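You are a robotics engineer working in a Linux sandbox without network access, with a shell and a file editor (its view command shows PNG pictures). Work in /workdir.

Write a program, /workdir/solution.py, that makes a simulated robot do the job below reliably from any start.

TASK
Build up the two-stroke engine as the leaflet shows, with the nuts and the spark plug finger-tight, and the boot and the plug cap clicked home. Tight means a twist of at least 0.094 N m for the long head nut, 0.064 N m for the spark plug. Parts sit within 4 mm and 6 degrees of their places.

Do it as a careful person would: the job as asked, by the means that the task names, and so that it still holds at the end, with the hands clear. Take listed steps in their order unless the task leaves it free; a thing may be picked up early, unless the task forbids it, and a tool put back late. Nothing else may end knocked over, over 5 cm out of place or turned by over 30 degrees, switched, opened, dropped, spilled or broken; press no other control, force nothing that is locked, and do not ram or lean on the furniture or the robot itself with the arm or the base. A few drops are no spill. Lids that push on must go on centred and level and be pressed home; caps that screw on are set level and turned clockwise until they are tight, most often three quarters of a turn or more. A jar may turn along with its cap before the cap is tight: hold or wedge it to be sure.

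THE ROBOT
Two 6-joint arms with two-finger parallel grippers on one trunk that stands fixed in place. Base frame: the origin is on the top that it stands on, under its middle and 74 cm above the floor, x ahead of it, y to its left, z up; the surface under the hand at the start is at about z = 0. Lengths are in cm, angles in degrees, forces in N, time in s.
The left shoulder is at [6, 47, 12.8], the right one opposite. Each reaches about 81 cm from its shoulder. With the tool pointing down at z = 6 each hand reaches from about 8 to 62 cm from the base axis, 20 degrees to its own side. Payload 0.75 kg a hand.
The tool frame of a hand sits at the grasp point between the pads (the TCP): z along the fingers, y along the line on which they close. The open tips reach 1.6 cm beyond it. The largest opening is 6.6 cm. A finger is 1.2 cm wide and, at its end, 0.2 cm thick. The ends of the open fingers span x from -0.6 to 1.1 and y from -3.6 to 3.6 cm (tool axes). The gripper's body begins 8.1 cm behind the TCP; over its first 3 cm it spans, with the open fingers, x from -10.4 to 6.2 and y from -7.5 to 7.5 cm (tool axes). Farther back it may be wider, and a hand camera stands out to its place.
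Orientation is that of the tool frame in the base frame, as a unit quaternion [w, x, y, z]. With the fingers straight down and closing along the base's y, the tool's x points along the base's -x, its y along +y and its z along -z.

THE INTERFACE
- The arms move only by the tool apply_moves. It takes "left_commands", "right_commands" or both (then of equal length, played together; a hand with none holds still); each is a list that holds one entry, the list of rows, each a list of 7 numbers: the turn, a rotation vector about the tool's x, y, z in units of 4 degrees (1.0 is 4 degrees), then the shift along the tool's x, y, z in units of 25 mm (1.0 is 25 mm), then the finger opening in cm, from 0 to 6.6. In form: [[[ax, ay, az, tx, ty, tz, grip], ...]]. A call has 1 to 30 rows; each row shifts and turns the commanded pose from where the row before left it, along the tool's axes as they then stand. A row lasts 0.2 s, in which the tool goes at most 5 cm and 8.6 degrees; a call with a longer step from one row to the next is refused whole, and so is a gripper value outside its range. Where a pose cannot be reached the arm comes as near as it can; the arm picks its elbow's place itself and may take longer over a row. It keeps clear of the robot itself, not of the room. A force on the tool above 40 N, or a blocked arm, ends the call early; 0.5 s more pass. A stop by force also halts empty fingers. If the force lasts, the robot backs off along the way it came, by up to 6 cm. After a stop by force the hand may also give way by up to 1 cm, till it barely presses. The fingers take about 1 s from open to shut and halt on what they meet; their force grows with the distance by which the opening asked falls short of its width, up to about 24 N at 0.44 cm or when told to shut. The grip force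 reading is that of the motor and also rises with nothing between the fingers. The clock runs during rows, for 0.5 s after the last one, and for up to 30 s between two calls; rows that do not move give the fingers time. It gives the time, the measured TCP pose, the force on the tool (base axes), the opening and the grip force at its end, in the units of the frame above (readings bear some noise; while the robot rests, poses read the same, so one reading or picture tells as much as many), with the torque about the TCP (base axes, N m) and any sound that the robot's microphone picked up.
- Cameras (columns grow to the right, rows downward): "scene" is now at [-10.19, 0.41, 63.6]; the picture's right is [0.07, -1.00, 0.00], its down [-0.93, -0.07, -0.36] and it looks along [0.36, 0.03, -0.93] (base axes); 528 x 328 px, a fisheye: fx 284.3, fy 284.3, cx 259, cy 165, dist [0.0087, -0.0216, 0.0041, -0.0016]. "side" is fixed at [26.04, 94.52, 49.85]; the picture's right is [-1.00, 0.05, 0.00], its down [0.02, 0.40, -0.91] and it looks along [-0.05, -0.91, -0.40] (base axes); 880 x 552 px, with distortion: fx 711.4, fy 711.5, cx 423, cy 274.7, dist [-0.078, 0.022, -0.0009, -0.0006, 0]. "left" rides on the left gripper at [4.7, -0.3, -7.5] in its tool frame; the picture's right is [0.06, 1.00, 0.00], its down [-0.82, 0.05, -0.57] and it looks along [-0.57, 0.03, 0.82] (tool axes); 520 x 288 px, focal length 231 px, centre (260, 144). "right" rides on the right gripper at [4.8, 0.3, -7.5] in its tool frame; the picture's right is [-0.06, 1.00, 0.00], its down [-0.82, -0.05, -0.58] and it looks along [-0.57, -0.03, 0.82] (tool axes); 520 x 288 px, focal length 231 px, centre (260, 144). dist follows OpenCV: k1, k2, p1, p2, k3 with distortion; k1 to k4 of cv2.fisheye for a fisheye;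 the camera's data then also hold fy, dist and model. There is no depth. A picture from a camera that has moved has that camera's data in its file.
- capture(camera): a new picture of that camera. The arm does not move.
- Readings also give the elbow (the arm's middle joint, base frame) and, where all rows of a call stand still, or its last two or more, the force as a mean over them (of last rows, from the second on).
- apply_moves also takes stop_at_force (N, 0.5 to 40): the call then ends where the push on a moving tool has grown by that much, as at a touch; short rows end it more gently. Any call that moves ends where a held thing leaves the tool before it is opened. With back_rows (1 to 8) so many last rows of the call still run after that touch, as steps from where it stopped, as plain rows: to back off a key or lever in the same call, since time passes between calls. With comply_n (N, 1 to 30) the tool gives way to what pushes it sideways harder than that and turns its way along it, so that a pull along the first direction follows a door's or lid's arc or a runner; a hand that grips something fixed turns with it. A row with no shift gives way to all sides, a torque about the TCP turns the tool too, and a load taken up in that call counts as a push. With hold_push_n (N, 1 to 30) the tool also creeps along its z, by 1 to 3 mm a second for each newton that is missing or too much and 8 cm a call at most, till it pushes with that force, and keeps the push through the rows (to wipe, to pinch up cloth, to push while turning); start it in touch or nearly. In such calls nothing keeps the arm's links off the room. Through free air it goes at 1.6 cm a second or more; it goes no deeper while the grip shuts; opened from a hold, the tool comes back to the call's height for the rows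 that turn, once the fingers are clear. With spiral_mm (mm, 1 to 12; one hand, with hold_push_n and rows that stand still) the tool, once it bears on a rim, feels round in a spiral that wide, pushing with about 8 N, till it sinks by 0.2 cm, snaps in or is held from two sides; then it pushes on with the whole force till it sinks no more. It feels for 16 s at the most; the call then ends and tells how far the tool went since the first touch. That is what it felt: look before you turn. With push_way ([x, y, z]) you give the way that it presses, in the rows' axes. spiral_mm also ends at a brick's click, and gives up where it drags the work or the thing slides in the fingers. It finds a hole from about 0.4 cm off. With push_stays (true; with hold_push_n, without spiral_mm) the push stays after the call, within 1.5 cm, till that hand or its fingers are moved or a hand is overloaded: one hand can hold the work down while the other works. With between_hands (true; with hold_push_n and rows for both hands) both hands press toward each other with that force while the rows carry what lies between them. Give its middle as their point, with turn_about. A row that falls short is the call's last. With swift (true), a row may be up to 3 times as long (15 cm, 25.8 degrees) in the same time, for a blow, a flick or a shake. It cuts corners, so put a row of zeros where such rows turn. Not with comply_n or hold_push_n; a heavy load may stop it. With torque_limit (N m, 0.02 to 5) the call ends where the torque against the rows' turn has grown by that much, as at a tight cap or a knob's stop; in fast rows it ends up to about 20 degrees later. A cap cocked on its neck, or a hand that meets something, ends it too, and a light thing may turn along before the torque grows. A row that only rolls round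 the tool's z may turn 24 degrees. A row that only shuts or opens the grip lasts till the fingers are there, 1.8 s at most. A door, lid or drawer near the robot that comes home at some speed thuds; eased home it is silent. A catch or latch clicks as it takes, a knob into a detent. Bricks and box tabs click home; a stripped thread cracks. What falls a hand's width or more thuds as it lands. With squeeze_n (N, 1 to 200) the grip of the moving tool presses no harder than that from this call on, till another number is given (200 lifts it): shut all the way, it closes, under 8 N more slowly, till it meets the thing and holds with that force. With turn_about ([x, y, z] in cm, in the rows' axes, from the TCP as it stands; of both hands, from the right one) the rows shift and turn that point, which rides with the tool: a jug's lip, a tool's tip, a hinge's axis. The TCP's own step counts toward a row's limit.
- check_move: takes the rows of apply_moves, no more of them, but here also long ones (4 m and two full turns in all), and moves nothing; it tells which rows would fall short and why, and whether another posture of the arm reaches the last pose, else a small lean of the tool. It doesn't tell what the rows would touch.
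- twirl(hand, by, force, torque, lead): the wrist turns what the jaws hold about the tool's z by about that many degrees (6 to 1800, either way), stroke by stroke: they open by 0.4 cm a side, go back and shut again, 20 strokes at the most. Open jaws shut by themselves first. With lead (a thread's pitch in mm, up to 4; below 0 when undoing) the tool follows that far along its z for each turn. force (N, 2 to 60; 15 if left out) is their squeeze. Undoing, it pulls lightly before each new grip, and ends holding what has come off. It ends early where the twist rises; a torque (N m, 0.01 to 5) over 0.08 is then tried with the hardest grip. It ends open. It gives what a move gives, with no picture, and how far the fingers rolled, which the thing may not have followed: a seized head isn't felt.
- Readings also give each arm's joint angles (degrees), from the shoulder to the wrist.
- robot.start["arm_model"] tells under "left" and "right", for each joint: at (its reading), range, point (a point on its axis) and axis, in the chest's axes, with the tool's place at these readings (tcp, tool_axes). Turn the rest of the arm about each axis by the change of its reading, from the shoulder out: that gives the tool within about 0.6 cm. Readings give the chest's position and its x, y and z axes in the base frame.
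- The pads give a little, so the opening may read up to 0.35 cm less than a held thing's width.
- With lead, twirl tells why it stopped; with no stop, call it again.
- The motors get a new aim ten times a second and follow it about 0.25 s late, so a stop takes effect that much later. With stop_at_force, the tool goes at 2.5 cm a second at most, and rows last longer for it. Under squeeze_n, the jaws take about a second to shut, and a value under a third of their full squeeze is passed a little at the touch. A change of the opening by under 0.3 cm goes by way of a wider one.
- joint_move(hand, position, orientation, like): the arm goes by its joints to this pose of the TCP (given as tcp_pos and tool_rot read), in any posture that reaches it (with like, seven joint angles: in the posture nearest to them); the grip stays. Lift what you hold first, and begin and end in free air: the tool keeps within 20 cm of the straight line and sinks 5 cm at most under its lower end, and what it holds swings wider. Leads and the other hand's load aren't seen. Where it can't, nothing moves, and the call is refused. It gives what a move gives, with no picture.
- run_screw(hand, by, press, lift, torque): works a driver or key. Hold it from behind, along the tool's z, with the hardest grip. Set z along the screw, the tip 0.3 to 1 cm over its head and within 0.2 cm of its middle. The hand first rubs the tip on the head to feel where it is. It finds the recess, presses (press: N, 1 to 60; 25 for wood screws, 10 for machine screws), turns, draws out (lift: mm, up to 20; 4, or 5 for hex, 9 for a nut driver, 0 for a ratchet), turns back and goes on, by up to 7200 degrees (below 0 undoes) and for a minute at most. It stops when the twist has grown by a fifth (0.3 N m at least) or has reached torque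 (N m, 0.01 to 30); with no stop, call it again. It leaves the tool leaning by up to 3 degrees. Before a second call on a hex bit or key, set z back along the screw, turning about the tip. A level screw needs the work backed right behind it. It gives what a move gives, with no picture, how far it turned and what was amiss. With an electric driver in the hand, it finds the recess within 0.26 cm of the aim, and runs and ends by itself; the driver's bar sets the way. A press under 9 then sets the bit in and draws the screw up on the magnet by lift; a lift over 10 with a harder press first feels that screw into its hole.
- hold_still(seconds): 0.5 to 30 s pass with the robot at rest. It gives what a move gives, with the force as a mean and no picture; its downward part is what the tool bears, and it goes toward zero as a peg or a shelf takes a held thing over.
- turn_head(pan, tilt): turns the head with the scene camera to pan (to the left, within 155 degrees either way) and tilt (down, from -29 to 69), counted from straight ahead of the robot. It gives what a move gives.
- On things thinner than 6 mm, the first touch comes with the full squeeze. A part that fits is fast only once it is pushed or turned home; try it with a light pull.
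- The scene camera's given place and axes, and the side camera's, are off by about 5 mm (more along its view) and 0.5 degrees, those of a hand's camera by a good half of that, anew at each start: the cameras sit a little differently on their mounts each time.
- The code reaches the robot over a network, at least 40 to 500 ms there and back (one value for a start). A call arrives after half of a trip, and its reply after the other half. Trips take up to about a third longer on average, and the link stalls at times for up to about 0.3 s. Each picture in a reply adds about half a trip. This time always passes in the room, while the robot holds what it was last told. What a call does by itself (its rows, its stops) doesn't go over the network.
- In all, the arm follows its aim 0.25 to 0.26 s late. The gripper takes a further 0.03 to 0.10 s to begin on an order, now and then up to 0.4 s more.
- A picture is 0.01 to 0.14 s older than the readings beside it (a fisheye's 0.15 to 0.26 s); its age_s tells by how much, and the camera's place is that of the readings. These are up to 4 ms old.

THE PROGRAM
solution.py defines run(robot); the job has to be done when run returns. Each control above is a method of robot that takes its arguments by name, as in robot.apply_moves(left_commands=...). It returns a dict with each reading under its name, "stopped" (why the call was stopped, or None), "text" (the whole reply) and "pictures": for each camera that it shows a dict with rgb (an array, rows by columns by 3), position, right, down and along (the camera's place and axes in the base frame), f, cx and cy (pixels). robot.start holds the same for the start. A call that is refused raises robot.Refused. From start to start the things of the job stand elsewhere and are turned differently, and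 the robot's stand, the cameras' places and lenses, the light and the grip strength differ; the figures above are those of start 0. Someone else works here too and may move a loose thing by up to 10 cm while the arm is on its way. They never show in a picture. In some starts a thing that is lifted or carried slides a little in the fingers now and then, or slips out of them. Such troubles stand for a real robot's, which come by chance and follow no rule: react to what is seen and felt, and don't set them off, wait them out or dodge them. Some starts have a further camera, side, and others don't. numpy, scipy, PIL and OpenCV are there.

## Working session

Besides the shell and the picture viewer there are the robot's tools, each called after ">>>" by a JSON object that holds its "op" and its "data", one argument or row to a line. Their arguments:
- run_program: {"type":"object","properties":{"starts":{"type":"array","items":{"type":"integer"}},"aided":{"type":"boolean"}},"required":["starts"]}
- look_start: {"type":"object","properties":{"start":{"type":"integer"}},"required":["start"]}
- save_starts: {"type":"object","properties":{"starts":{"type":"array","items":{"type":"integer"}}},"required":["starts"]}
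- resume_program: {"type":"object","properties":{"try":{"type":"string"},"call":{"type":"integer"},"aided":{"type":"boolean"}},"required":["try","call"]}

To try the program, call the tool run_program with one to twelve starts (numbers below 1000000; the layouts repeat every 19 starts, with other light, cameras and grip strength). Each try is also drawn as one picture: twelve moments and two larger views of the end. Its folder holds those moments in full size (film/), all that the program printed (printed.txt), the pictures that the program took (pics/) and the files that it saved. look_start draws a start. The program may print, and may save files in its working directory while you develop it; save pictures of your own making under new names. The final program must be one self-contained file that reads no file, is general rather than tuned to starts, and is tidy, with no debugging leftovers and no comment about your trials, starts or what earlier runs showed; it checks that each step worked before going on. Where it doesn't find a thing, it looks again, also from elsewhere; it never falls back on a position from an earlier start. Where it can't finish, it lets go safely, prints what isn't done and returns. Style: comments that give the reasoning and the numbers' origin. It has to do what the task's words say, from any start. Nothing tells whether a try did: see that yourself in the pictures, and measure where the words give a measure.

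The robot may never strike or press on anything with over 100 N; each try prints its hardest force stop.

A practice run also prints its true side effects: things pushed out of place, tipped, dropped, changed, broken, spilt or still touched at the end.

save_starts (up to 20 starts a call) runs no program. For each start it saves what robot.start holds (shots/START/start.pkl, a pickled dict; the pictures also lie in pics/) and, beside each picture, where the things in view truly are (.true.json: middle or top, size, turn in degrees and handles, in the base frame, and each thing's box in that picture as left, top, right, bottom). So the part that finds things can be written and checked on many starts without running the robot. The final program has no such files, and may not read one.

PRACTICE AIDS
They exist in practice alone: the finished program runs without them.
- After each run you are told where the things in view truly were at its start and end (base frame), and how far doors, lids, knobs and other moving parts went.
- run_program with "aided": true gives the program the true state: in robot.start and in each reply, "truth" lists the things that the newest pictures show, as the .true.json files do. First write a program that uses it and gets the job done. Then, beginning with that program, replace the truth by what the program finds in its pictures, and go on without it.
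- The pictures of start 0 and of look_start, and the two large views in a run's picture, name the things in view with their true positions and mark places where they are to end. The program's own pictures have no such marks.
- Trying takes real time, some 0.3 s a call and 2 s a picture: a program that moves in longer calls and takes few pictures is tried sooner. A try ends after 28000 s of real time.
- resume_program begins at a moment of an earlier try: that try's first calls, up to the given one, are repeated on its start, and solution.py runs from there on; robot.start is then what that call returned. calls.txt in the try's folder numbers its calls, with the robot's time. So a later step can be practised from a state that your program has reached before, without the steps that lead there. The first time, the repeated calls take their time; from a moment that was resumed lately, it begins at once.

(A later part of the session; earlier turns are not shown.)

```bash
cd /workdir; cat src/g_finding.py src/h_parts.py
```

```text
# ======================================================================================
# Finding the engine, calibrating the arms on it, and looking over the table.
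# ======================================================================================

def slid_to_fit(view, shape, T, span, step):
    """The pose that the view bears out best when T slides by up to span (x, y) and turns a little."""
    outline = Outline(view, shape, inv(view.T) @ T, limit=150)
    shifts = itertools.product(*(np.arange(-s, s + step / 2, step) for s in span), np.arange(-12, 13, 2))
    poses = many_nudged(T, np.array([(x, y, 0, 0, 0, yaw) for x, y, yaw in shifts]))
    scores = [outline.score(inv(view.T) @ some, 2) for some in np.array_split(poses, 20)]
    return poses[np.argmax(np.concatenate(scores))]


def find_engine(scene):
    """Find the mat with the crankcase on it, and the leaflet, in a picture from the head."""
    for pan, tilt in ((0, 58), (15, 50), (-15, 66)):
        scene.robot.turn_head(pan=pan, tilt=tilt)
        view, scene.things = scene.overview(), []
        T = slid_to_fit(view, BENCH, pose((28, 0, 0)), (18, 15), 1.0)
        scene.bench = scene.add("bench", BENCH, T, spread(1, 0.01, 0.01, 1.5))
        scene.measure(view, BENCH, lambda: inv(scene.head.value) @ scene.bench.T, [scene.bench, scene.head], [])
        view.T = scene.head.value
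        scene.crankcase = scene.add("crankcase", CRANKCASE, scene.bench.T, spread(0.5, 0.05, 0.02, 0.5))
        T = slid_to_fit(view, LEAFLET, scene.bench.T @ pose((22, 0, 0)), (8, 16), 1.0)
        leaflet = scene.add("leaflet", LEAFLET, T, spread(1, 0.1, 0.05, 2))
        scene.study(view, None, {leaflet: None})
        if min(view.scores[t] for t in scene.things) > 0.3:
            return view
    raise Trouble("the engine is not to be seen")


def viewpoint(target, heading, tilt, distance):
    """The tool's pose for a look at target. The line of sight is 26 degrees off the fingers,
    which puts the target just between their tips."""
    R = turn(heading * Z) @ turn(-tilt * Y) @ DOWN
    return pose(target - R @ (turn(-26 * Y) @ Z * distance + (4.75, 0, -7.5)), R)


def calibrate(scene, arm):
    """Look at the crankcase from postures that differ in every joint, which tells their errors apart."""
    target, views = place(scene.bench.T, 8 * Z), []
    heading = bearing(target - arm.shoulder)
    for aside, tilt, distance in ((0, 10, 34), (35, 10, 30), (-35, 10, 30), (10, 35, 26), (-140, -25, 28),
                                  (0, 25, 34), (70, 0, 32), (-70, 0, 32)):
        T = viewpoint(target, heading + np.sign(heading) * aside, tilt, distance)
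        q = arm.joints(T)
        if len(views) < 5 and leeway(q) > 0 and Room(scene, arm, alone=True).clearance(q[None], WIDE)[0] > 2:
            view = scene.try_look(arm, T, fingers=True)
            views += [view] if view and view.scores[scene.crankcase] > 0.25 else []
    if len(views) < 3:
        raise Trouble(f"the {arm.side} hand's camera does not make out the crankcase")
    return views


def table_points(scene, spacing):
    """Points just over the mat and the table, as far as the hands reach, that nothing known covers."""
    p = np.stack(np.meshgrid(np.arange(-4, 62, spacing), np.arange(-56, 56, spacing), [0.0], indexing="ij"), -1).reshape(-1, 3)
    p[:, 2] = scene.floor(p) + 0.5
    free = (length(p[:, :2]) > 5.5) & (p[:, 0] < scene.bench.T[0, 3] + TABLE[0] - 2)
    for arm in scene.arms:
        free &= length((p - arm.shoulder)[:, :2]) > 9
    for thing in scene.things:
        if thing.shape in (CRANKCASE, LEAFLET):
            local = place(inv(thing.T), p)[:, :2]
            free &= ~((local > thing.shape.low[:2] + 0.5) & (local < thing.shape.high[:2] - 0.5)).all(1)
    return p, free


def sight_lines(scene, lens, camera, fingers, points, within, steep=0.55):
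    """The directions to those of the points that a camera has in plain view; zero for the others."""
    Q = place(inv(camera), points)
    clear = (Q[:, 2] > 1) & lens.inside(lens.project(Q), 12) & (length(Q) < within)
    tall = [(t.shape, inv(camera) @ t.T) for t in scene.things
            if t.built_in or t.name in ("crankcase", "leaflet", "barrel") and not t.hand]
    for shape, T in fingers + tall + [(MAST, inv(camera))]:
        back = inv(T)
        clear[clear] = shape.entry(back[:3, 3], Q[clear] @ back[:3, :3].T)[0] > 0.99
    lines = unit(points - camera[:3, 3])
    return lines * (clear & (lines[:, 2] < -steep))[:, None]


def tour(scene, points, views=(), sides=3, distance=33, most=8, wanted=None):
    """Take a hand's camera to the viewpoints that add most to the views, one after the other, till
    the points have been seen from that many sides. Yields the view from each."""
    rng, within = scene.rng, 1.5 * distance
    seen = [sight_lines(scene, v, scene.bench.T @ v.on_bench, v.fingers, points, within) for v in views]

    def new_side(lines, earlier):
        return lines.any(1) & np.all([(lines * other).sum(1) < 0.94 for other in earlier] or True, axis=0)
    count = np.sum([new_side(lines, seen[:i]) for i, lines in enumerate(seen)] or [np.zeros(len(points))], axis=0)
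    options = []
    for arm in scene.arms if (count < sides).any() else ():
        jaws = [(FINGERS[side], inv(arm.mount.value) @ pose((0, side * WIDE / 2, 0))) for side in FINGERS]
        tools = np.array([viewpoint(p, rng.uniform(0, 360), rng.uniform(-45, 20), distance)
                          for p in points[rng.integers(len(points), size=300)]])
        q, room = arm.joints(tools), Room(scene, arm, alone=True)
        options += [(arm, q[i], tools[i], sight_lines(scene, arm.lens, tools[i] @ arm.mount.value, jaws, points, within))
                    for i in np.nonzero(leeway(q) > 3)[0][:70] if room.clearance(q[i][None], WIDE, enough=3)[0] >= 2.5]
    for _ in range(min(most, len(options))):
        gains = np.array([new_side(lines, seen) @ (0.6 ** count * (count < sides)) for *_, lines in options])
        unparked = {arm: travel(arm.q, arm.joints(arm.parking)) for arm in scene.arms}
        best = np.argmax(gains / [80 + travel(arm.q, q) + unparked[scene.other(arm)] for arm, q, *_ in options])
        if gains[best] < 0.2 * len(points) / max(most, 8):
            return
        arm, _, T, lines = options.pop(best)
        view = scene.try_look(arm, T, wanted)
        if view:
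            yield view
            count = count + new_side(lines, seen)
            seen.append(lines)


def survey(scene, points, views, sides=3, distance=33, most=8):
    """The views, and as many more as it takes to see the points well."""
    return views + list(tour(scene, points, views, sides, distance, most))


# ======================================================================================
# Finding the parts: whatever differs in colour from the table and the mat is tried against
# each part's silhouettes in each way that it can lie, and the best are fitted by their edges.
# ======================================================================================

def hue(rgb):
    """Colour without brightness. It is a logarithm, so a camera's colour cast only shifts it."""
    logs = np.log(np.asarray(rgb, np.float32) + 8)
    return logs - logs.mean(-1, keepdims=True)


# The things' hues, less that of grey.
PAINTS = {paint: np.float32([red, -red - blue, blue]) for paint, (red, blue) in {
    "grey": (0, 0), "blue": (-0.34, 0.37), "red": (0.74, -0.46), "green": (-0.17, -0.05), "copper": (0.42, -0.46),
    "brass": (0.25, -0.39), "wood": (0.2, -0.23), "mat": (-0.16, 0.07)}.items()}


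@functools.cache
def ways_to_lie(name):
    """The distinct rotations, but for a turn about the vertical, in which a part can lie, each
    with the degrees that it takes to tip it over. Standing as in the engine comes first."""
    faces = []
    for normal, tip in sorted(SHAPES[name].faces(), key=lambda face: face[0][2] > -0.999):
        if tip > 3 and all(angle(turn(yaw * Z) @ normal, other) > 12 for other, _ in faces for yaw in KINDS[name].turns):
            faces.append((normal, tip))
    return [(swing(normal, -Z), tip) for normal, tip in faces]


def lying(scene, shape, R, at):
    """The pose in which a shape turned by R has its middle over at and touches the mat or table."""
    T = pose(at, R) @ pose(-shape.middle)
    return raised(T, scene.floor(at) - place(T, shape.points)[:, 2].min())


class Finder:
    """Looks for parts in some views, where they show things that aren't known yet."""

    def __init__(self, scene, views):
        self.scene, self.views, self.hue, self.odd = scene, views, {}, {}
        self.doubts = []    # places that need a closer look, each with the part that was taken to be there
        for view in views:
            view.T = scene.bench.T @ view.on_bench
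            self.odd[view] = np.ones(view.size[::-1], np.float32)
            for shape, T in view.fingers:
                self.odd[view] *= 1 - cv2.dilate(view.cover(shape, T), None, iterations=3)
        self.explain(HOLDERS, scene.bench.T)
        self.explain(MAST, np.eye(4))
        for arm in scene.arms:
            self.explain(ARM_BASE, pose(arm.shoulder * (1, 1, 0)))
        scattered = [t for t in scene.things if t.name in SCATTERED and not t.built_in]
        for thing in scene.things:
            if thing not in (scene.bench, *scattered):
                self.explain(thing.shape, thing.T)
        for view in views:
            self.compare(view)
        for thing in scattered:
            # Where the bare table shows in place of a part, the part has been moved.
            pixels = np.concatenate([self.odd[v][v.cover(thing.shape, inv(v.T) @ thing.T) > 0] for v in views])
            if pixels.sum() < -0.6 * len(pixels) - 30:
                say('  gone',thing.name,pixels.mean())
                scene.things.remove(thing)
            else:
                self.explain(thing.shape, thing.T)

    def compare(self, view):
        """Rate each pixel: 1 where it is unlike the mat or table that it should show, -1 where it
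        is like it, and 0 where there is no telling. Each picture gives its own usual colours."""
        rays = view.rays(np.stack(np.meshgrid(*map(np.arange, view.size)), -1)) @ view.on_bench[:3, :3].T
        low, high = (view.on_bench[:2, 3] + rays[..., :2] * (view.on_bench[2, 3] - z) / np.maximum(-rays[..., 2:], 1e-3)
                     for z in (0, MAT_HIGH[2]))
        on_mat = [((p > MAT_LOW[:2]) & (p < MAT_HIGH[:2])).all(-1) for p in (low, high)]
        rgb = cv2.GaussianBlur(view.rgb.astype(np.float32), (0, 0), 0.7)
        hues, light, odd, cast = hue(rgb), rgb.mean(2), np.zeros_like(self.odd[view]), 0
        for paint, area in (("mat", on_mat[1]), ("wood", (np.abs(low) < TABLE).all(-1) & ~on_mat[0] & ~on_mat[1])):
            area = (cv2.erode(area.astype(np.uint8), None) > 0) & (self.odd[view] > 0)
            if area.sum() > 500:
                usual, bright = np.median(hues[area], 0), np.median(light[area])
                cast = usual - PAINTS[paint]
                away = length(hues[area] - usual) / length(PAINTS[paint])
                # Steel mirrors the colour of what it stands on, but darker than its surroundings.
                around = cv2.medianBlur(np.where(area, light, bright).astype(np.uint8), 41)[area] + 1.0
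                # Wood grain and stains stray a third of the way to grey, and a fifth in brightness.
                odd[area] = np.max([(away - 0.5) / 0.2, (0.73 - light[area] / around) / 0.1,
                                    (0.35 - light[area] / bright) / 0.1], 0).clip(-1, 1)
        self.hue[view], self.odd[view] = (np.nonzero(odd > 0), hues[odd > 0] - cast), odd

    def explain(self, shape, T):
        for view in self.views:
            self.odd[view] *= 1 - cv2.dilate(view.cover(shape, inv(view.T) @ T), None, iterations=2)

    def seeds(self, odd, radius, count):
        """Places where all views agree that there is something about so big."""
        spacing = 0.4
        p = table_points(self.scene, spacing)[0]
        shape, filled = (len(np.unique(p[:, 0])), -1), 0
        for height in (0, 0.7, 1.4):
            votes = np.zeros((2, len(p)))
            for view in self.views:
                Q = place(inv(view.T), p + height * Z)
                vote = sample(odd[view], view.project(Q))[:, 0] * (Q[:, 2] > 1) * np.minimum(1, 40 / length(Q))
                votes += vote.clip(0), -vote.clip(None, 0)
            filled = filled + np.clip((votes[0] - 1.5 * votes[1] - 0.6) / (votes.sum(0) + 0.5), 0, 1)
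        filled = cv2.GaussianBlur(filled.reshape(shape), (0, 0), 0.35 * radius / spacing)
        peaks = (filled == cv2.dilate(filled, None, iterations=int(0.8 * radius / spacing) + 1)) & (filled > 0.15)
        return p[peaks.ravel()][np.argsort(-filled[peaks])[:count]]

    def best_views(self, at, radius):
        """Up to five views that show the place large and from different sides."""
        points, merit, chosen = at + np.array([(x, y, 0.5) for x, y in ring(radius / 2, 8)]), {}, []
        for view in self.views:
            lines = sight_lines(self.scene, view, view.T, view.fingers, points, 90, 0.35)
            merit[view] = lines.any(1).mean() ** 2 / length(at - view.T[:3, 3])
        while len(chosen) < 5 and max(merit.values()) > 0.004:
            chosen.append(max(merit, key=merit.get))
            for view in merit:
                merit[view] *= min(1, 0.4 + angle(view.T[:3, 3] - at, chosen[-1].T[:3, 3] - at) / 40) * (view not in chosen)
        return chosen

    def silhouettes(self, name, odd, at, views):
        """Poses near at, for each way to lie and each turn, with the cm2 of odd pixels that each
        accounts for, less those of the usual ones that it would hide. The best come first."""
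        shape, half, poses = SHAPES[name], 14, []
        # Only a look at its end tells which way up a nut stands; that is left till it is gripped.
        for R in (R for R, _ in ways_to_lie(name) if name != "nut" or R[2, 2] > -0.9):
            yaws = range(0, 360 // len(KINDS[name].turns) if abs(R[2, 2]) > 0.999 else 360, 15)
            poses += [lying(self.scene, shape, turn(yaw * Z) @ R, at) for yaw in yaws]
        steps = np.linspace(-1, 1, 13) * (0.5 * shape.radius + 0.5)
        shifts = np.array([(x, y, self.scene.floor(at + (x, y, 0)) - self.scene.floor(at)) for x in steps for y in steps])
        areas, grid = 0, np.stack(np.meshgrid(*[np.arange(-half, half + 1)] * 2), -1).reshape(-1, 2)
        for view in views:
            # The silhouettes are drawn small, in cells of so many pixels.
            C, middle = inv(view.T), at + 0.6 * shape.radius * Z
            centre, Q = view.project(place(C, middle)), place(C, middle)
            cell = 1.25 * shape.radius / half * view.f[0] / Q[2]
            masks = np.zeros((len(poses), 2 * half + 1, 2 * half + 1), np.float32)
            for solid in shape.solids:
                corners = (view.project(np.array([place(C @ T, solid.points) for T in poses])) - centre) / cell + half
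                for mask, points in zip(masks, np.int32(8 * corners)):
                    cv2.fillConvexPoly(mask, cv2.convexHull(points), 1, shift=3)
            windows = sample(cv2.GaussianBlur(odd[view], (0, 0), 0.4 * cell), view.project(place(C, middle + shifts))[:, None] + cell * grid)
            areas = areas + masks.reshape(len(poses), -1) @ windows[..., 0].T * (cell * length(Q) / view.f[0]) ** 2 / len(views)
        return sorted(((area.max(), pose(shifts[area.argmax()]) @ T) for area, T in zip(areas, poses)), key=lambda entry: -entry[0])

    def fit(self, shape, T, views):
        """Fit a shape by its edges, starting from T. Returns the share of them found, and the pose."""
        scene, points = self.scene, place(T, shape.skin(0.5))
        others = [(t.shape, t.T) for t in scene.things if t is not scene.bench
                  and length(t.middle - T[:3, 3]) < 2 * t.shape.radius + 6] + [(HOLDERS, scene.bench.T)]
        # On the mat's edge, or against something else, a part may be tilted.
        uneven = np.ptp([scene.floor(points + d) for d in 0.8 * np.array([X, -X, Y, -Y])]) > 0 or any(
            cKDTree(place(To, other.skin(0.5))).query(points)[0].min() < 0.6 for other, To in others)
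        doubt = spread(0.25 + 0.05 * shape.radius, 9 if uneven else 1.5, 0.5 if uneven else 0.1, 8)
        doubt = pivoted(doubt, T[:3, :3] @ shape.middle)
        rough, information = Outlines(views, shape, T, others, 70), np.linalg.inv(doubt)
        starts = search(lambda d, blur: rough.score(many_nudged(T, d), blur), doubt, 1200 if uneven else 400, 2, (2, 1.2, 0.7))
        fine = Outlines(views, shape, nudged(T, starts[0]), others, 250)
        fits = [nudged(T, refine(fine, T, d, information, (2, 1.5))[0]) for d in starts]
        return max(((float(fine.score(fit, 0.7)), fit) for fit in fits), key=lambda entry: entry[0])

    def painted(self, view, paint):
        """The view's ratings, with the odd pixels of another paint counting against."""
        odd, (pixels, hues) = self.odd[view].copy(), self.hue[view]
        gaps = {other: length(hues - PAINTS[other]) for other in PAINTS}
        own = np.min([gaps[like] for like in ((paint, "wood", "mat") if paint == "grey" else (paint,))], 0)
        odd[pixels] *= np.where(own < np.min(list(gaps.values()), 0) + 0.1, 1, -0.3)
        return odd

    def best_pose(self, name, poses, views):
        """Fit the best two turns of each way to lie. Returns the best fit's merit and pose."""
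        tried = []
        for area, T in poses:
            alike = [other for _, _, other in tried if angle(T[2, :3], other[2, :3]) < 10]
            if area > 0.7 * poses[0][0] and len(alike) < 2 + (name == "barrel") and len(tried) < 9 and all(
                    min(length(rotvec(other[:3, :3] @ turn(yaw * Z) @ T[:3, :3].T)) for yaw in KINDS[name].turns) > 35
                    and (T[2, 2] ** 2 > 0.5 or angle(T[:3, 2], other[:3, 2]) > 35) for other in alike):
                score, fit = self.fit(SHAPES[name], T, views)
                # Parts are seldom upside down, and some look nearly the same that way.
                tried.append((score + 0.2 * (area / poses[0][0] - 1) + 0.05 * min(fit[2, 2], 0), fit, T))
        return max(tried, key=lambda entry: entry[0])[:2]

    def find(self, name, count):
        """Up to so many parts of that name, which are added to the scene."""
        shape, candidates, fits, things = SHAPES[name], [], [], []
        odd = {view: self.painted(view, shape.solids[0].paint) for view in self.views}
        usual = ConvexHull(shape.points).area / 4    # a convex body's mean silhouette
        for at in self.seeds(odd, shape.radius, count + 3):
            views = self.best_views(at, shape.radius)
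            if len(views) > 1:
                candidates.append((self.silhouettes(name, odd, at, views), views))
        for poses, views in sorted(candidates, key=lambda entry: -entry[0][0][0]):
            fill = min(poses[0][0] / usual, 1)
            if fill > 0.15 and sum(merit > 0.3 + 0.3 * fill for merit, *_ in fits) < count:
                score, T = self.best_pose(name, poses, views)
                fits.append((score + 0.3 * fill * (score > 0.1), T, sum(length((v.T - T)[:3, 3]) < 27 for v in views) > 1))
                say('  seed',name,place(T,shape.middle),'tilt',round(angle(T[:3,2],Z)),len(views),'fill %.2f score %.2f'%(fill,score),fits[-1][2])
        for merit, T, close in sorted(fits, key=lambda entry: -entry[0]):
            # Two things cannot be in one place.
            taken = any(t.shape.holds(place(inv(t.T) @ T, shape.middle)) for t in self.scene.things if t is not self.scene.bench)
            if len(things) < count and not taken:
                if merit > 0.3:
                    things.append(self.scene.add(name, shape, T, pivoted(spread(0.2, 3, 0.07, 4), T[:3, :3] @ shape.middle)))
                    self.explain(shape, T)
                # A clear find has a merit of 0.55 to 0.9; what doesn't stand upright is easily misread.
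                if not close and (merit < 0.55 or T[2, 2] < 0.9):
                    self.doubts.append((place(T, shape.middle), things[-1] if merit > 0.3 else None))
        return things


def find_parts(scene, views, name=None):
    """Find those of the scattered parts that aren't known, and one of the given name, looking
    closer wherever there is doubt. Returns the views with the closer ones added."""
    for last in (False, False, False, True):
        finder = Finder(scene, views)
        missing = Counter(SCATTERED) - Counter(t.name for t in scene.things)
        if name and not loose_parts(scene, name):
            missing[name] = max(missing[name], 1)
        for entry in missing.items():
            finder.find(*entry)
        if last or not finder.doubts:
            return views
        for at, _ in sorted(finder.doubts, key=lambda doubt: doubt[0][1]):
            views = survey(scene, at + np.c_[ring(1.5, 6), np.zeros(6)], views, 2, 18, 2)
        scene.things = [t for t in scene.things if t not in [thing for _, thing in finder.doubts]]


def loose_parts(scene, name):
    return [t for t in scene.things if t.name == name and not t.built_in]


def take_stock(scene):
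    """Find the engine, calibrate both arms on it and find the parts."""
    for arm in scene.arms:
        arm.sync()
        arm.line(arm.parking, 4)
    views = [find_engine(scene)]
    # These are only expected; like all parts they are looked at before they are gripped.
    for name, at in HELD_READY:
        scene.add(name, SHAPES[name], scene.bench.T @ pose(at), spread(0.3, 0.5, 0.05, 2))
    for arm in scene.arms:
        views += calibrate(scene, arm)
    scene.margin = 2.5
    points, free = table_points(scene, 3.0)
    find_parts(scene, survey(scene, points[free], views))


def seek(scene, name, near=None):
    """Look afresh for a part: round the place near first, then all over the table, at last from lower down."""
    (points, free), views = table_points(scene, 2.5), []
    for radius, distance, most in ((14, 30, 4), (np.inf, 33, 9), (np.inf, 23, 16))[near is None:]:
        around = free if near is None else free & (length((points - near)[:, :2]) < radius)
        views = survey(scene, points[around], views, 3, distance, most) if around.any() else views
        views = find_parts(scene, views, name) if views else views
        if loose_parts(scene, name):
            return
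    raise Trouble("it is nowhere to be seen")


def make_out(scene, arm, part, slack, enough, earlier=()):
    """Look at a part from where the arm is and, if that doesn't bear it out, from two more sides
    than in the earlier views. Returns the view that does, or None."""
    rim = np.c_[ring(part.shape.high[0], 6), np.zeros(6)] + part.middle
    rim[:, 2] = place(part.T, part.shape.points)[:, 2].max() + 0.2
    wanted = {part: pivoted(slack, part.T[:3, :3] @ part.shape.middle)}
    for view in itertools.chain([scene.look(arm, wanted)] if arm else [], tour(scene, rim, earlier, 2 + len(earlier), 20, 2, wanted)):
        say('  make_out',part.name,round(view.scores[part],2),part.middle,tru(part))
        if view.scores[part] > enough:
            return view
    return None


def find_stub(scene, barrel):
    """But for its exhaust stub the barrel looks the same turned half round. Look at the end where the
    stub should be and, failing that, at the other one, and leave the barrel's pose as fits best."""
    scores = []
    for _ in range(2):
        scores.append(0)
        for view in tour(scene, place(barrel.T, [(x, -7, z) for x, z in ring(1, 6, 0, 2.3)]), (), 2, 22, 2, {barrel: None}):
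            C = inv(view.T)
            outline = Outline(view, STUB, C @ barrel.T, view.fingers + [(t.shape, C @ t.T) for t in scene.things])
            scores[-1] = max(scores[-1], outline.score(C @ barrel.T, 0.7) * (outline.weight.sum() > 60))
            say('  stub',scores,outline.weight.sum(),bearing(barrel.T[:,0]),tru(barrel))
            # Where the stub is, a third to a half of its outline shows; the bare end gives under a fifth.
            if scores[-1] > 0.28:
                return
        barrel.value = spun(barrel.T, 180)
    barrel.value = spun(barrel.T, 180 * (scores[1] > scores[0]))


def right_way_round(view, nut):
    """A nut is open at one end only. If the view shows an end, see whether it has a dark hole
    in its middle, and turn the nut's pose round if that is not as believed."""
    line = unit(place(inv(nut.T), view.T[:3, 3]) - nut.shape.middle)
    if abs(line[2]) > 0.5:
        end = nut.shape.high[2] * (line[2] > 0)
        rings = [view.project(place(inv(view.T) @ nut.T, np.c_[ring(r), np.full(24, end)])) for r in (0.15, 0.48)]
        inner, outer = (np.median(sample(np.float32(view.rgb), uv)) for uv in rings)
        say('  nut end',line[2].round(2),inner,outer)
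        if (inner < 0.7 * outer) == (line[2] > 0):
            nut.value = nut.T @ pose(2 * nut.shape.middle, turn(180 * X))


def look_into(scene, nut):
    """Look at one end of a lying nut, from as low and as straight on as an arm can."""
    rooms, looks = [Room(scene, arm, alone=True) for arm in scene.arms], 0
    for (aside, tilt), distance, end, room in itertools.product(
            ((0, 30), (20, 30), (-20, 30), (0, 15), (35, 35), (-35, 35), (0, -75)), (16, 23), (0, 180), rooms):
        arm, T = room.arm, viewpoint(nut.middle, bearing(nut.T[:, 2]) + end + aside, tilt, distance)
        q = arm.joints(T)
        if (looks < 5 and leeway(q) > 3 and room.clearance(q[None], WIDE)[0] > 1.5
                and sight_lines(scene, arm.lens, T @ arm.mount.value, [], nut.middle[None], 30, 0).any()):
            view = scene.try_look(arm, T, {nut: pivoted(spread(0.3, 3, 0.1, 8), nut.T[:3, :3] @ nut.shape.middle)})
            say('  look_into',view and view.scores[nut],nut.middle,nut.T[:3,2],tru(nut))
            if view and view.scores[nut] > 0.25:
                return right_way_round(view, nut)
            looks += 1
```

```bash
cd /workdir; cat dev/harness.py; cat dev/x12.py; ls runs | tail -15; for r in runs/018_start102 runs/018_start103 runs/018_start112 runs/018_start106; do echo == $r; cat $r/printed.txt | head -20; done
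```

```text
# ---------------- development harness ----------------
import pickle, time, io, os
np.set_printoptions(suppress=True,linewidth=200,precision=2)
def _named():
    N={'CRANKCASE':CRANKCASE,'BENCH':BENCH,'LEAFLET':LEAFLET,'F-1':FINGERS[-1],'F1':FINGERS[1],'MAST':MAST,'HOLDERS':HOLDERS,'ARM_BASE':ARM_BASE,'STUB':STUB}; N.update(SHAPES)
    N.update({'class '+k:v for k,v in globals().items() if isinstance(v,type) and v.__module__==Scene.__module__ and k not in('Spy',)})
    N.update({'kind '+k:v for k,v in globals().get('KINDS',{}).items()})
    return N
def save(obj,f):
    ids={id(v):k for k,v in _named().items()}
    class P(pickle.Pickler):
        def persistent_id(s,o): return 'robot' if isinstance(o,Spy) else ids.get(id(o))
    with open(f,'wb') as h: P(h,2).dump(obj)
def load(f,robot=None):
    N=_named(); N['robot']=robot
    class U(pickle.Unpickler):
        def persistent_load(s,k): return N[k]
    return U(open(f,'rb')).load()
class TimeUp(BaseException): pass
REAL_LIMIT=125*60
class Spy:
    def __init__(s,r): s.r=r; s.start=r.start; s.Refused=r.Refused; s.n=0; s.clock=0; s.truth=None; s.t0=time.time(); s.log=open('replies.txt','w'); globals()['LOG']=open('log.txt','w')
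    def __getattr__(s,k):
        f=getattr(s.r,k)
        def g(**a):
            if time.time()-s.t0>REAL_LIMIT: raise TimeUp
            s.n+=1; r=f(**a); s.clock=r.get('clock',s.clock); s.truth=r.get('truth',s.truth); s.last=r
            if k!='capture':
                side=[h for h in('left','right') if h+'_commands' in a or a.get('hand')==h]
                lines=[l for l in r['text'].split('\n') if not l.startswith(('left_','right_','chest','head pan','clock','truth')) or any(l.startswith(h) for h in side)]
                s.log.write(f'{s.n} {k} t={s.clock} '+' | '.join(lines)[:900]+'\n'); s.log.flush()
                odd=[l for l in lines if l and not l.startswith(("left_","right_")) and "joints allow" not in l and "stops so far" not in l]
                if odd: say('   ',' | '.join(odd)[:260])
            return r
        return g
SPY=[None]; NPIC=[0]
def say(*a):
    if SPY[0]: LOG.write(' '.join([f'[{SPY[0].n} {SPY[0].clock:.0f}s]',*map(str,a)]).replace('  ',' ').replace('  ',' ')+'\n'); LOG.flush()
    else: print(*a)
def _vstate(v): return {k:x for k,x in v.__dict__.items() if k in('rgb','f','centre','fisheye','T','on_bench','fingers','scores')}
def _vset(v,d):
    T=d['T']; p=dict(rgb=d['rgb'],f=d['f'][0],fy=d['f'][1],cx=d['centre'][0]+.5,cy=d['centre'][1]+.5,position=T[:3,3],right=T[:3,0],down=T[:3,1],along=T[:3,2])
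    if d['fisheye'] is not None: p.update(model='fisheye',dist=d['fisheye'])
    v.__init__(p); v.__dict__.update(d)
View.__getstate__=_vstate; View.__setstate__=_vset
_study=Scene.study
def _study2(self,view,arm,*a,**k):
    if SPY[0] is None: return _study(self,view,arm,*a,**k)
    os.makedirs('dbg',exist_ok=True); n=SPY[0].n; lens=[x.lens for x in self.arms]
    for x in self.arms: x.lens=None
    save((self,arm,a,k,view),f'dbg/pre{n}.pkl')
    for x,l in zip(self.arms,lens): x.lens=l
    _study(self,view,arm,*a,**k)
    C=inv(view.T); save(dict(items=[(t.shape,C@t.T) for t in self.things]+view.fingers,scores={t.name:s for t,s in view.scores.items() if s},truth=SPY[0].truth),f'dbg/post{n}.pkl')
Scene.study=_study2
def checkpoint(obj,label): save(obj,f'ck_{label}.pkl'); say('checkpoint',label)
def true_of(name,near=None):
    T=[t for t in SPY[0].truth or [] if name in t['name']]
    if near is not None: T=sorted(T,key=lambda t:np.linalg.norm(np.array(t['centre'])-near))[:1]
    return [(t['centre'],t['yaw'],t['tilt']) for t in T]
NAMES={'green base gasket':'green gasket','copper head gasket':'copper gasket','finned cylinder barrel':'barrel','cylinder head':'head','thick head washer':'washer','reed valve block':'reed block','long head nut':'nut','spark plug':'spark plug','red plug cap':'plug cap','rubber inlet boot':'boot'}
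def tru(part,r=1.6):
    if SPY[0] is None: return ''
    return [(t['centre'],t['yaw'],t['tilt']) for t in SPY[0].truth or [] if NAMES.get(t['name'])==part.name and np.linalg.norm(t['centre']-part.middle)<r] or ''
def mishap(e):
    import traceback
    say('MISHAP',repr(e), traceback.format_exc() if not isinstance(e,Trouble) else [f.name for f in traceback.extract_tb(e.__traceback__)])
if '_run' not in globals() and 'run' in globals():
    _run=run; _build_in=build_in; _take_stock=take_stock
    def build_in(scene,name,stud):
        say('=====',name,stud,'real',round(time.time()-SPY[0].t0),mem()); _build_in(scene,name,stud); checkpoint(scene,f'{STEPS.index((name,stud))}')
    def take_stock(scene):
        _take_stock(scene); checkpoint(scene,'stock')
        for t in scene.things: say('stock',t.name,t.middle,round(angle(t.T[:3,2],Z)))
    def run(robot):
        robot=SPY[0]=Spy(robot)
        try: _run(robot)
        except TimeUp: print('TIME UP')
        import resource; print('calls',robot.n,'clock',robot.clock,'real',round(time.time()-robot.t0),'cpu',round(time.process_time()),'MB',resource.getrusage(0).ru_maxrss//1000)
def mem():
import os; os.environ['OMP_NUM_THREADS']=os.environ['OPENBLAS_NUM_THREADS']='1'
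exec(open('dev/show.py').read().split("if __name__")[0]); cv2.setNumThreads(1)
run,ck,name,side=sys.argv[1:5]
sc=load(f'runs/{run}/ck_{ck}.pkl'); arm=sc.arms[side=='right']; stud=STEPS[int(ck)+1][1]
part=loose_parts(sc,name)[0]; kind=KINDS[name]; seat=pose(place(sc.crankcase.T,np.add(kind.seat,(*stud,0))),sc.crankcase.T[:3,:3])
m=plan_move(sc,part,seat); arm.grip=m.take; room=Room(sc,arm); goal=arm.joints(backed(part.T@m.grip,6))
way=room.route(goal,2.5); print(np.array(way)); print('tool',arm.tool()[:3,3],arm.tool()[:3,2],'w',arm.width,arm.grip)
for a,b in zip(way,way[1:]):
    n=int(travel(a,b)/.5)+2; q=np.linspace(a,b,n); print(travel(a,b),room.clearance(q[:24],max(arm.width,arm.grip))); print(forward(arm.shoulder,q[:24:4])[0][:,:3,3])
018_start106
018_start107
018_start109
018_start111
018_start112
018_start113
018_start95
018_start98
018_start99
m_0
m_1
m_10
m_13
m_3
m_5
== runs/018_start102
nut: it is not where it was
spark plug: no grip can be found
spark plug: no grip can be found
The engine is built up.
calls 786 clock 1987.6 real 4390 cpu 277 MB 268
== runs/018_start103
nut: no grip can be found
nut: no grip can be found
The engine is built up.
calls 813 clock 2270.6 real 4731 cpu 229 MB 244
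== runs/018_start112
spark plug: its thread does not catch
The engine is built up.
calls 822 clock 1856.1 real 4239 cpu 219 MB 251
== runs/018_start106
nut: it is not where it was
spark plug: the jaws find nothing to turn
The engine is built up.
calls 743 clock 1861.8 real 4027 cpu 203 MB 237
```

```bash
cd /workdir; awk '/===== spark plug/,/===== plug cap/' runs/018_start102/log.txt | cut -c1-220 | head -50; grep "stock spark" runs/018_start102/log.txt; echo; grep -n "MISHAP" -B12 -A25 runs/018_start103/log.txt | cut -c1-200 | head -90
```

```text
[677 1703s] ===== spark plug (0, 0) real 3900 ('MB', 246, 249)
[677 1703s] MISHAP Trouble('no grip can be found') ['build_in', 'fetch', 'plan_move']
[680 1710s] MISHAP Trouble('no grip can be found') ['build_in', 'fetch', 'plan_move']
[691 1738s] seed spark plug [ 47.07 -11.14 1.59] tilt 75 4 fill 0.92 score 0.19 False
[695 1746s] seed spark plug [ 47.17 -11.12 1.59] tilt 72 5 fill 0.84 score 0.30 True
[695 1746s] plan spark plug right [12.37 21.21] lean 65 final True [3.48 2.38] 
[697 1779s] make_out spark plug 0.52 [ 47.18 -11.13 1.58] [([46.9, -10.4, 1.6], 108.0, 72)]
[699 1782s] make_out spark plug 0.58 [ 47.15 -11.12 1.5 ] [([46.9, -10.4, 1.6], 108.0, 72)]
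[702 1788s] width 0.95 32.2 of 1.08 [-0.04 0.02 -0.07 -0.1 -0.04 -0.01]
[704 1791s] in hand 0.57 [ 47.05 -11.31 6.19] 73.4 [([46.8, -10.6, 6.3], 107.0, 73)] w 0.95
[704 1791s] plan spark plug right [7.54] lean 65 final True [0. 2.25] 
[707 1802s] in hand 0.55 [30.24 0.22 26.1 ] 0.4 [([30.0, 0.8, 26.2], -87.0, 1)] w 0.95
[709 1805s] in hand 0.56 [30.1 0.27 24.69] 0.4 [([29.8, 0.9, 24.8], -87.0, 1)] w 0.95
[715 1815s] aim 0 [-0.04 -0.06 -0.01 0.67 0.95 0.77]
[716 1817s] set on [-0.13 0.11 0.45 1.08 0.81 1.64]
[718 1821s] pulled 0.46 0.01
[722 1826s] make_out spark plug 0.51 [29.79 0.68 23.66] [([29.5, 1.3, 23.6], -126.0, 0)]
[722 1826s] seated [-0.05 0.04 0.52] 0.3 0.0 [([29.5, 1.3, 23.6], -126.0, 0)]
[722 1826s] ok True
[722 1826s] screw spark plug left 0 -170 -500 -173.00802905849866
[729 1846s] hold 1.6 [ 0. -0. 0.89 -0.44 -0.42 0.19]
[730 1853s] turn True True 327 367 w 1.5 T [-0.15 -0.07 0.11] [([29.5, 1.3, 23.5], -80.0, 0)]
[732 1865s] turn True True 330 697 w 1.02 T [-0.06 -0.19 0.13] [([29.5, 1.3, 23.4], -50.0, 0)]
[734 1875s] turn True True 330 1027 w 0.98 T [0.02 0.1 0.12] [([29.4, 1.3, 23.3], -26.0, 0)]
[736 1887s] turn True True 330 1357 w 0.93 T [0.16 0. 0.14] [([29.4, 1.3, 23.2], -5.0, 0)]
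[738 1894s] turn True True 43 1400 w 0.97 T [0.1 0.23 0.11] [([29.4, 1.3, 23.2], -47.0, 0)]
[741 1899s] screw spark plug left 0 -170 -500 -227.9096401212098
[746 1908s] hold 1.46 [ 0.03 0.01 -0.14 0.33 0.16 0.18]
[747 1910s] turn False True 20 1420 w 1.46 T [0.24 0.24 0.12] [([29.4, 1.3, 23.1], -67.0, 0)]
[748 1914s]  stopped in row 7 (left hand): the torque grew by the amount asked; the commanded pose is now the measured one
[748 1914s] turn False False 19 1439 w 1.46 T [ 0.16 -0.09 0.09] [([29.4, 1.3, 23.1], -86.0, 0)]
[749 1915s]  stopped in row 4 (left hand): the torque grew by the amount asked; the commanded pose is now the measured one
[749 1915s] turn False False 1 1440 w 1.47 T [ 0.27 -0.04 -0.05] [([29.4, 1.3, 23.1], -86.0, 0)]
[753 1921s] make_out spark plug 0.67 [29.83 0.66 23.12] [([29.4, 1.3, 23.1], -86.0, 0)]
[753 1921s] tight 1440 [-0.01 0.01 0. ] [([29.4, 1.3, 23.1], -86.0, 0)]
[753 1921s] checkpoint 14
[753 1921s] ===== plug cap (0, 0) real 4304 ('MB', 253, 268)
[61 160s] stock spark plug [ 47.13 -10.96 -0.01] 97

380-[593 1633s] turn False False 2 2618 w 1.31 T [-0.17 -0.07 -0.07] [([36.8, 3.9, 22.4], -105.0, 0)]
381-[594 1635s]  stopped in row 4 (left hand): the torque grew by the amount asked; the commanded pose is now the measured one
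382-[594 1635s] turn False False 1 2619 w 1.32 T [-0.09 0.01 -0.03] [([36.8, 3.9, 22.4], -105.0, 0)]
383-[598 1641s] make_out nut 0.61 [37.25 4.42 22.5 ] [([36.8, 3.9, 22.4], -105.0, 0)]
384-[598 1641s] tight 2619 [-0. 0.05 -0.01] [([36.8, 3.9, 22.4], -105.0, 0)]
385-[598 1641s] checkpoint 12
386-[598 1641s] ===== nut (-2.1, 2.5) real 3782 ('MB', 217, 241)
387-[601 1650s] look_into -0.014556192522746399 [20.77 31.54 0.69] [ 0.16 -0.99 0.04] 
388-[604 1661s] look_into 0.003978892623797359 [20.77 31.54 0.69] [ 0.16 -0.99 0.04] 
389-[607 1672s] look_into 0.021310614940077507 [20.77 31.54 0.69] [ 0.16 -0.99 0.04] 
390-[610 1681s] look_into 0.003628958508992385 [20.77 31.54 0.69] [ 0.16 -0.99 0.04] 
391-[612 1689s] look_into 0.008030770705028592 [20.77 31.54 0.69] [ 0.16 -0.99 0.04] 
392:[612 1689s] MISHAP Trouble('no grip can be found') ['build_in', 'fetch', 'plan_move']
393-[616 1698s] look_into -0.005965880509893606 [20.77 31.54 0.69] [ 0.16 -0.99 0.04] 
394-[619 1709s] look_into 0.001466689066144744 [20.77 31.54 0.69] [ 0.16 -0.99 0.04] 
395-[622 1720s] look_into 0.023460555615103827 [20.77 31.54 0.69] [ 0.16 -0.99 0.04] 
396-[625 1729s] look_into 0.00630215833794991 [20.77 31.54 0.69] [ 0.16 -0.99 0.04] 
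397-[627 1737s] look_into 0.009704708431986904 [20.77 31.54 0.69] [ 0.16 -0.99 0.04] 
398:[627 1737s] MISHAP Trouble('no grip can be found') ['build_in', 'fetch', 'plan_move']
399-[657 1816s] seed nut [ 43.7 -28.09 2. ] tilt 0 4 fill 0.54 score 0.27 False
400-[657 1816s] seed nut [5.57 2.76 0.62] tilt 90 4 fill 0.54 score 0.13 False
401-[662 1835s] seed nut [ 43.68 -28.1 2.07] tilt 0 5 fill 0.66 score 0.33 True
402-[662 1835s] plan nut right [10.24] lean -35 final True [3.69 2.79] 
403-[664 1846s] make_out nut 0.48 [ 43.69 -28.06 2.07] [([43.3, -28.6, 2.1], -57.0, 0)]
404-[666 1850s] make_out nut 0.5 [ 43.7 -28.06 2.07] [([43.3, -28.6, 2.1], -57.0, 0)]
405-[666 1850s] nut end 0.59 198.06445 117.53467
406-[669 1857s] width 1.22 27.2 of 1.29 [ 0.02 -0.06 -0.1 0.14 -0.08 -0.3 ]
407-[671 1861s] in hand 0.44 [ 43.67 -28.04 6.74] 1.8 [([43.3, -28.5, 6.7], -57.0, 1)] w 1.22
408-[671 1861s] plan nut right [9.25] lean -35 final True [0. 2.52] 
409-[674 1871s] in hand 0.44 [32.72 9.19 24.9 ] 0.8 [([32.3, 8.8, 24.9], -135.0, 2)] w 1.22
410-[676 1874s] in hand 0.48 [33.07 9.27 23.38] 0.5 [([32.6, 8.9, 23.4], -135.0, 1)] w 1.22
411-[682 1887s] aim 0 [ 0.08 0.08 -0.17 0.06 -0.28 -0.32]
412-[683 1888s] set on [ 0.04 0.11 0.77 0.26 0.58 -1.39]
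413-[685 1894s] pulled 0.45 -0.01
414-[689 1899s] make_out nut 0.51 [33.08 9.38 23.06] [([32.6, 8.9, 23.0], -177.0, 0)]
415-[689 1899s] seated [ 0. -0.03 0.59] 0.2 0.0 [([32.6, 8.9, 23.0], -177.0, 0)]
416-[689 1899s] ok True
417-[689 1899s] screw nut left 0 -165 -495 -176.55572518687654
418-[696 1923s] hold 1.23 [-0.08 0.02 0.05 0.18 -0.16 -0.01]
419-[697 1928s] turn True True 318 358 w 1.29 T [0.12 0.03 0.09] [([32.6, 8.9, 22.9], -134.0, 0)]
420-[699 1942s] turn True True 300 658 w 1.28 T [-0.05 -0.14 0.1 ] [([32.6, 8.9, 22.8], -74.0, 0)]
421-[701 1953s] turn True True 300 958 w 1.3 T [ 0.14 -0.06 0.04] [([32.6, 8.9, 22.8], -14.0, 0)]
422-[703 1965s] turn True True 300 1258 w 1.26 T [-0.2 0.01 0.06] [([32.6, 8.9, 22.7], 46.0, 0)]
423-[705 1976s] turn True True 300 1558 w 1.26 T [0.07 0.01 0.09] [([32.6, 8.9, 22.6], 106.0, 0)]
```

```bash
cd /workdir; awk '/===== spark plug/,/===== plug cap/' runs/018_start112/log.txt | cut -c1-200 | head -75
```

```text
[666 1550s] ===== spark plug (0, 0) real 3647 ('MB', 214, 251)
[666 1550s] plan spark plug right [0.88] lean 45 final True [3.48 2.38] 
[669 1559s] make_out spark plug 0.54 [ 21.27 -43.66 3.37] [([21.0, -43.7, 3.4], 118.0, 0)]
[671 1561s] make_out spark plug 0.54 [ 21.28 -43.67 3.36] [([21.0, -43.7, 3.4], 118.0, 0)]
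[676 1569s] width 0.92 24.9 of 1.08 [-0.01 -0.02 -0.03 0.01 0.16 -0.23]
[678 1572s] in hand 0.51 [ 21.36 -43.6 8.63] 7.0 [([21.1, -43.6, 8.6], 119.0, 1)] w 0.92
[678 1572s] plan spark plug right [0.46] lean 45 final True [0. 2.22] 
[681 1583s]  jumped spark plug 0.5 0.54 0 [-0.01 0.01 -0.01 0.4 -0.25 -0.13]
[681 1583s] in hand 0.54 [34.82 -3.06 25.68] 0.3 [([34.3, -3.6, 25.6], -69.0, 7)] w 0.92
[683 1585s] in hand 0.53 [34.62 -3.11 24.88] 0.0 [([34.1, -3.7, 24.8], -69.0, 7)] w 0.92
[685 1589s] aim 0 [ 0.04 -0.04 0.02 0.1 -0.08 -0.77]
[686 1590s] set on [ 0.07 0.14 1.22 0.71 0.32 -1.5 ]
[688 1592s] in hand 0.56 [34.82 -3.24 24.87] 0.2 [([34.3, -3.8, 24.8], -69.0, 7)] w 0.92
[694 1600s] aim 1 [ 0.04 0.07 0.04 -0.09 -0.67 1.12]
[695 1602s] set on [ 0.08 0.09 1.25 -0.04 -0.42 0.65]
[697 1603s] in hand 0.55 [34.77 -3.05 24.7 ] 0.3 [([34.2, -3.6, 24.6], -69.0, 7)] w 0.92
[698 1605s] aim 2 [ 0.02 -0.02 -0.04 -0.31 0.19 -0.16]
[699 1607s] set on [ 0.13 0.07 1.27 0.11 0.01 -0.29]
[701 1608s] in hand 0.56 [34.82 -3.13 24.84] 0.5 [([34.3, -3.7, 24.7], -69.0, 6)] w 0.92
[706 1616s] aim 3 [-0.01 -0.04 0.04 0.41 -0.54 0.66]
[707 1617s] set on [ 0.23 0.15 1.25 0.55 -0.59 0.03]
[709 1618s] in hand 0.56 [34.94 -3.29 24.72] 0.4 [([34.4, -3.8, 24.6], -69.0, 7)] w 0.92
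[710 1621s] aim 4 [ 0.04 0.04 -0.03 -0.2 0.12 0.21]
[711 1622s] set on [-0.07 0.01 1.32 0.1 0.32 -0.01]
[713 1624s] in hand 0.55 [34.6 -3.51 24.79] 0.2 [([34.1, -4.0, 24.6], -69.0, 7)] w 0.92
[718 1631s] aim 5 [ 0.03 -0. -0.01 0.5 0.2 -0.7 ]
[719 1632s] set on [ 0.16 0.07 1.28 0.59 0.4 -1.34]
[721 1634s] in hand 0.56 [34.86 -3.19 24.78] 0.2 [([34.3, -3.7, 24.6], -70.0, 7)] w 0.92
[727 1643s] aim 6 [ 0.08 -0.02 -0.02 0.16 -0.17 -0.43]
[728 1644s] set on [ 0.07 0.27 1.3 0.98 0.53 -0.85]
[730 1646s] in hand 0.54 [34.74 -3.09 24.83] 0.3 [([34.2, -3.6, 24.7], -69.0, 7)] w 0.92
[731 1648s] aim 7 [-0.03 -0.01 0.12 -0.19 -0.18 2.02]
[732 1649s] slid unseen 0.16239564911332427
[732 1649s] set on [-0.14 -0.11 1.2 -0.09 0.33 0.46]
[734 1650s] in hand 0.55 [34.66 -3.27 25. ] 0.3 [([34.1, -3.8, 24.9], -70.0, 7)] w 0.92
[734 1650s] MISHAP Trouble('its thread does not catch') ['build_in', 'run', 'start_thread']
[736 1654s] plan spark plug right [0.9] lean 45 final True [0. 2.22] 
[739 1665s]  jumped spark plug 0.24 0.61 9 [ 0.03 0.29 0.15 -1.39 -0.13 -1.35]
[739 1665s] in hand 0.61 [35.03 -3.31 25.42] 1.1 [([34.8, -3.7, 25.5], 20.0, 2)] w 0.92
[741 1667s] in hand 0.63 [34.79 -3.38 24.92] 0.2 [([34.5, -3.8, 24.9], 18.0, 1)] w 0.92
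[744 1672s] aim 0 [-0.01 0.02 0.12 0.43 0.15 0.09]
[745 1673s] set on [-0.09 0.05 0.47 0.37 0.18 1.53]
[747 1678s] pulled 0.48 -0.0
[751 1682s] make_out spark plug 0.5 [34.7 -3.23 23.66] [([34.4, -3.6, 23.6], -19.0, 0)]
[751 1682s] seated [-0.04 -0.01 0.51] 0.1 0.0 [([34.4, -3.6, 23.6], -19.0, 0)]
[751 1682s] ok True
[751 1682s] screw spark plug right -8 -145 -280 -148.1693084617557
[757 1697s] hold 0.97 [ 0.02 0.07 -0.16 -0.02 0.33 0.92]
[758 1701s] turn True True 131 171 w 1.01 T [-0.09 -0.01 0.12] [([34.4, -3.6, 23.6], -144.0, 0)]
[760 1708s] turn True True 135 306 w 1.03 T [-0.09 -0.05 0.08] [([34.4, -3.6, 23.5], 85.0, 0)]
[762 1715s] turn True True 135 441 w 1.01 T [-0.19 0.19 0.12] [([34.4, -3.6, 23.5], -50.0, 0)]
[764 1722s] turn True True 135 575 w 1.02 T [-0.1 -0.03 0.14] [([34.4, -3.6, 23.5], -176.0, 0)]
[766 1728s] turn True True 135 710 w 0.99 T [-0.06 0.05 0.1 ] [([34.4, -3.6, 23.4], 47.0, 0)]
[768 1735s] turn True True 135 846 w 1.01 T [-0.13 0.02 0.13] [([34.4, -3.6, 23.4], -83.0, 0)]
[770 1742s] turn True True 135 981 w 1.0 T [-0.16 0.04 0.13] [([34.4, -3.6, 23.3], 148.0, 0)]
[772 1749s] turn True True 135 1116 w 1.01 T [-0.07 0.02 0.14] [([34.4, -3.6, 23.3], 11.0, 0)]
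[774 1755s] turn True True 135 1251 w 1.03 T [ 0.06 -0.1 0.16] [([34.4, -3.6, 23.2], -116.0, 0)]
[776 1762s] turn True True 135 1386 w 1.01 T [-0.02 -0.04 0.19] [([34.4, -3.6, 23.2], 114.0, 0)]
[779 1767s] screw spark plug right -8 -130 -300 -183.79724110979754
[785 1780s] hold 1.46 [ 0.02 0.09 -0.05 0.49 0.28 0.34]
[786 1782s] turn False True 20 1406 w 1.46 T [0.03 0.28 0.13] [([34.4, -3.6, 23.2], 95.0, 0)]
[787 1784s] turn False True 20 1425 w 1.46 T [0.18 0.11 0.13] [([34.4, -3.6, 23.2], 75.0, 0)]
[788 1786s] turn False True 20 1445 w 1.46 T [0.28 0.04 0.18] [([34.4, -3.6, 23.2], 56.0, 0)]
[789 1788s] turn False True 20 1465 w 1.46 T [0.03 0.08 0.2 ] [([34.4, -3.6, 23.1], 36.0, 0)]
[790 1790s] turn False True 19 1483 w 1.51 T [-0.23 0. 0.46] [([34.4, -3.6, 23.1], 20.0, 0)]
[791 1793s] turn False True 17 1500 w 1.67 T [-0.33 0.09 0.32] [([34.4, -3.6, 23.1], 20.0, 0)]
[795 1798s] make_out spark plug 0.44 [34.73 -3.21 23.13] [([34.4, -3.6, 23.1], 20.0, 0)]
[795 1798s] tight 1500 [-0.01 0.01 -0. ] [([34.4, -3.6, 23.1], 20.0, 0)]
[795 1798s] checkpoint 14
[795 1798s] ===== plug cap (0, 0) real 4155 ('MB', 214, 251)
```

```bash
cd /workdir; sed -n 1,40p dev/show.py; python dev/show.py 018_start112 678,683,741,r678,r683,r741 3 3 170 60 330 260
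```

```text
# show.py run n1,n2,.. [scale cols x0 y0 x1 y1] ; prefix n with r for the raw picture
exec(open('dev/dv.py').read()); exec(open('dev/harness.py').read())
def view_of(d):
    if isinstance(d,View): return d
    T=d['T']; p=dict(rgb=d['rgb'],f=d['f'][0],fy=d['f'][1],cx=d['centre'][0]+.5,cy=d['centre'][1]+.5,position=T[:3,3],right=T[:3,0],down=T[:3,1],along=T[:3,2])
    if d['fisheye'] is not None: p.update(model='fisheye',dist=d['fisheye'])
    return View(p)
if __name__=='__main__' and len(sys.argv)>2:
    run=sys.argv[1]; sc=float(sys.argv[3]) if len(sys.argv)>3 else 1.3; cols=int(sys.argv[4]) if len(sys.argv)>4 else 3; crop=list(map(int,sys.argv[5:9])) or None
    have=sorted(int(f.split('post')[1][:-4]) for f in glob.glob(f'runs/{run}/dbg/post*')); idx=[]
    for t in sys.argv[2].split(','):
        raw=t[0]=='r'; t=t.lstrip('r'); a,b=(t.split('-')*2)[:2]; idx+=[(n,raw) for n in have if int(a)<=n<=int(b)]
    ims=[]
    for n,raw in idx:
        v=view_of(load(f'runs/{run}/dbg/pre{n}.pkl')[4]); d=load(f'runs/{run}/dbg/post{n}.pkl')
        ims.append(draw(v,[] if raw else d['items'],sc,crop or (0,0,520,288),tag=str(n)))
        if not raw: print(n,{k:round(s,2) for k,s in d['scores'].items() })
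    sheet(ims,cols)
678 {'spark plug': 0.51, 'bench': 0.56}
683 {'spark plug': 0.53, 'crankcase': 0.65, 'bench': 0.67, 'leaflet': 0.9, 'head': 0.58, 'barrel': 0.42, 'copper gasket': 0.45}
741 {'spark plug': 0.63, 'crankcase': 0.54, 'bench': 0.62, 'head': 0.71}
```

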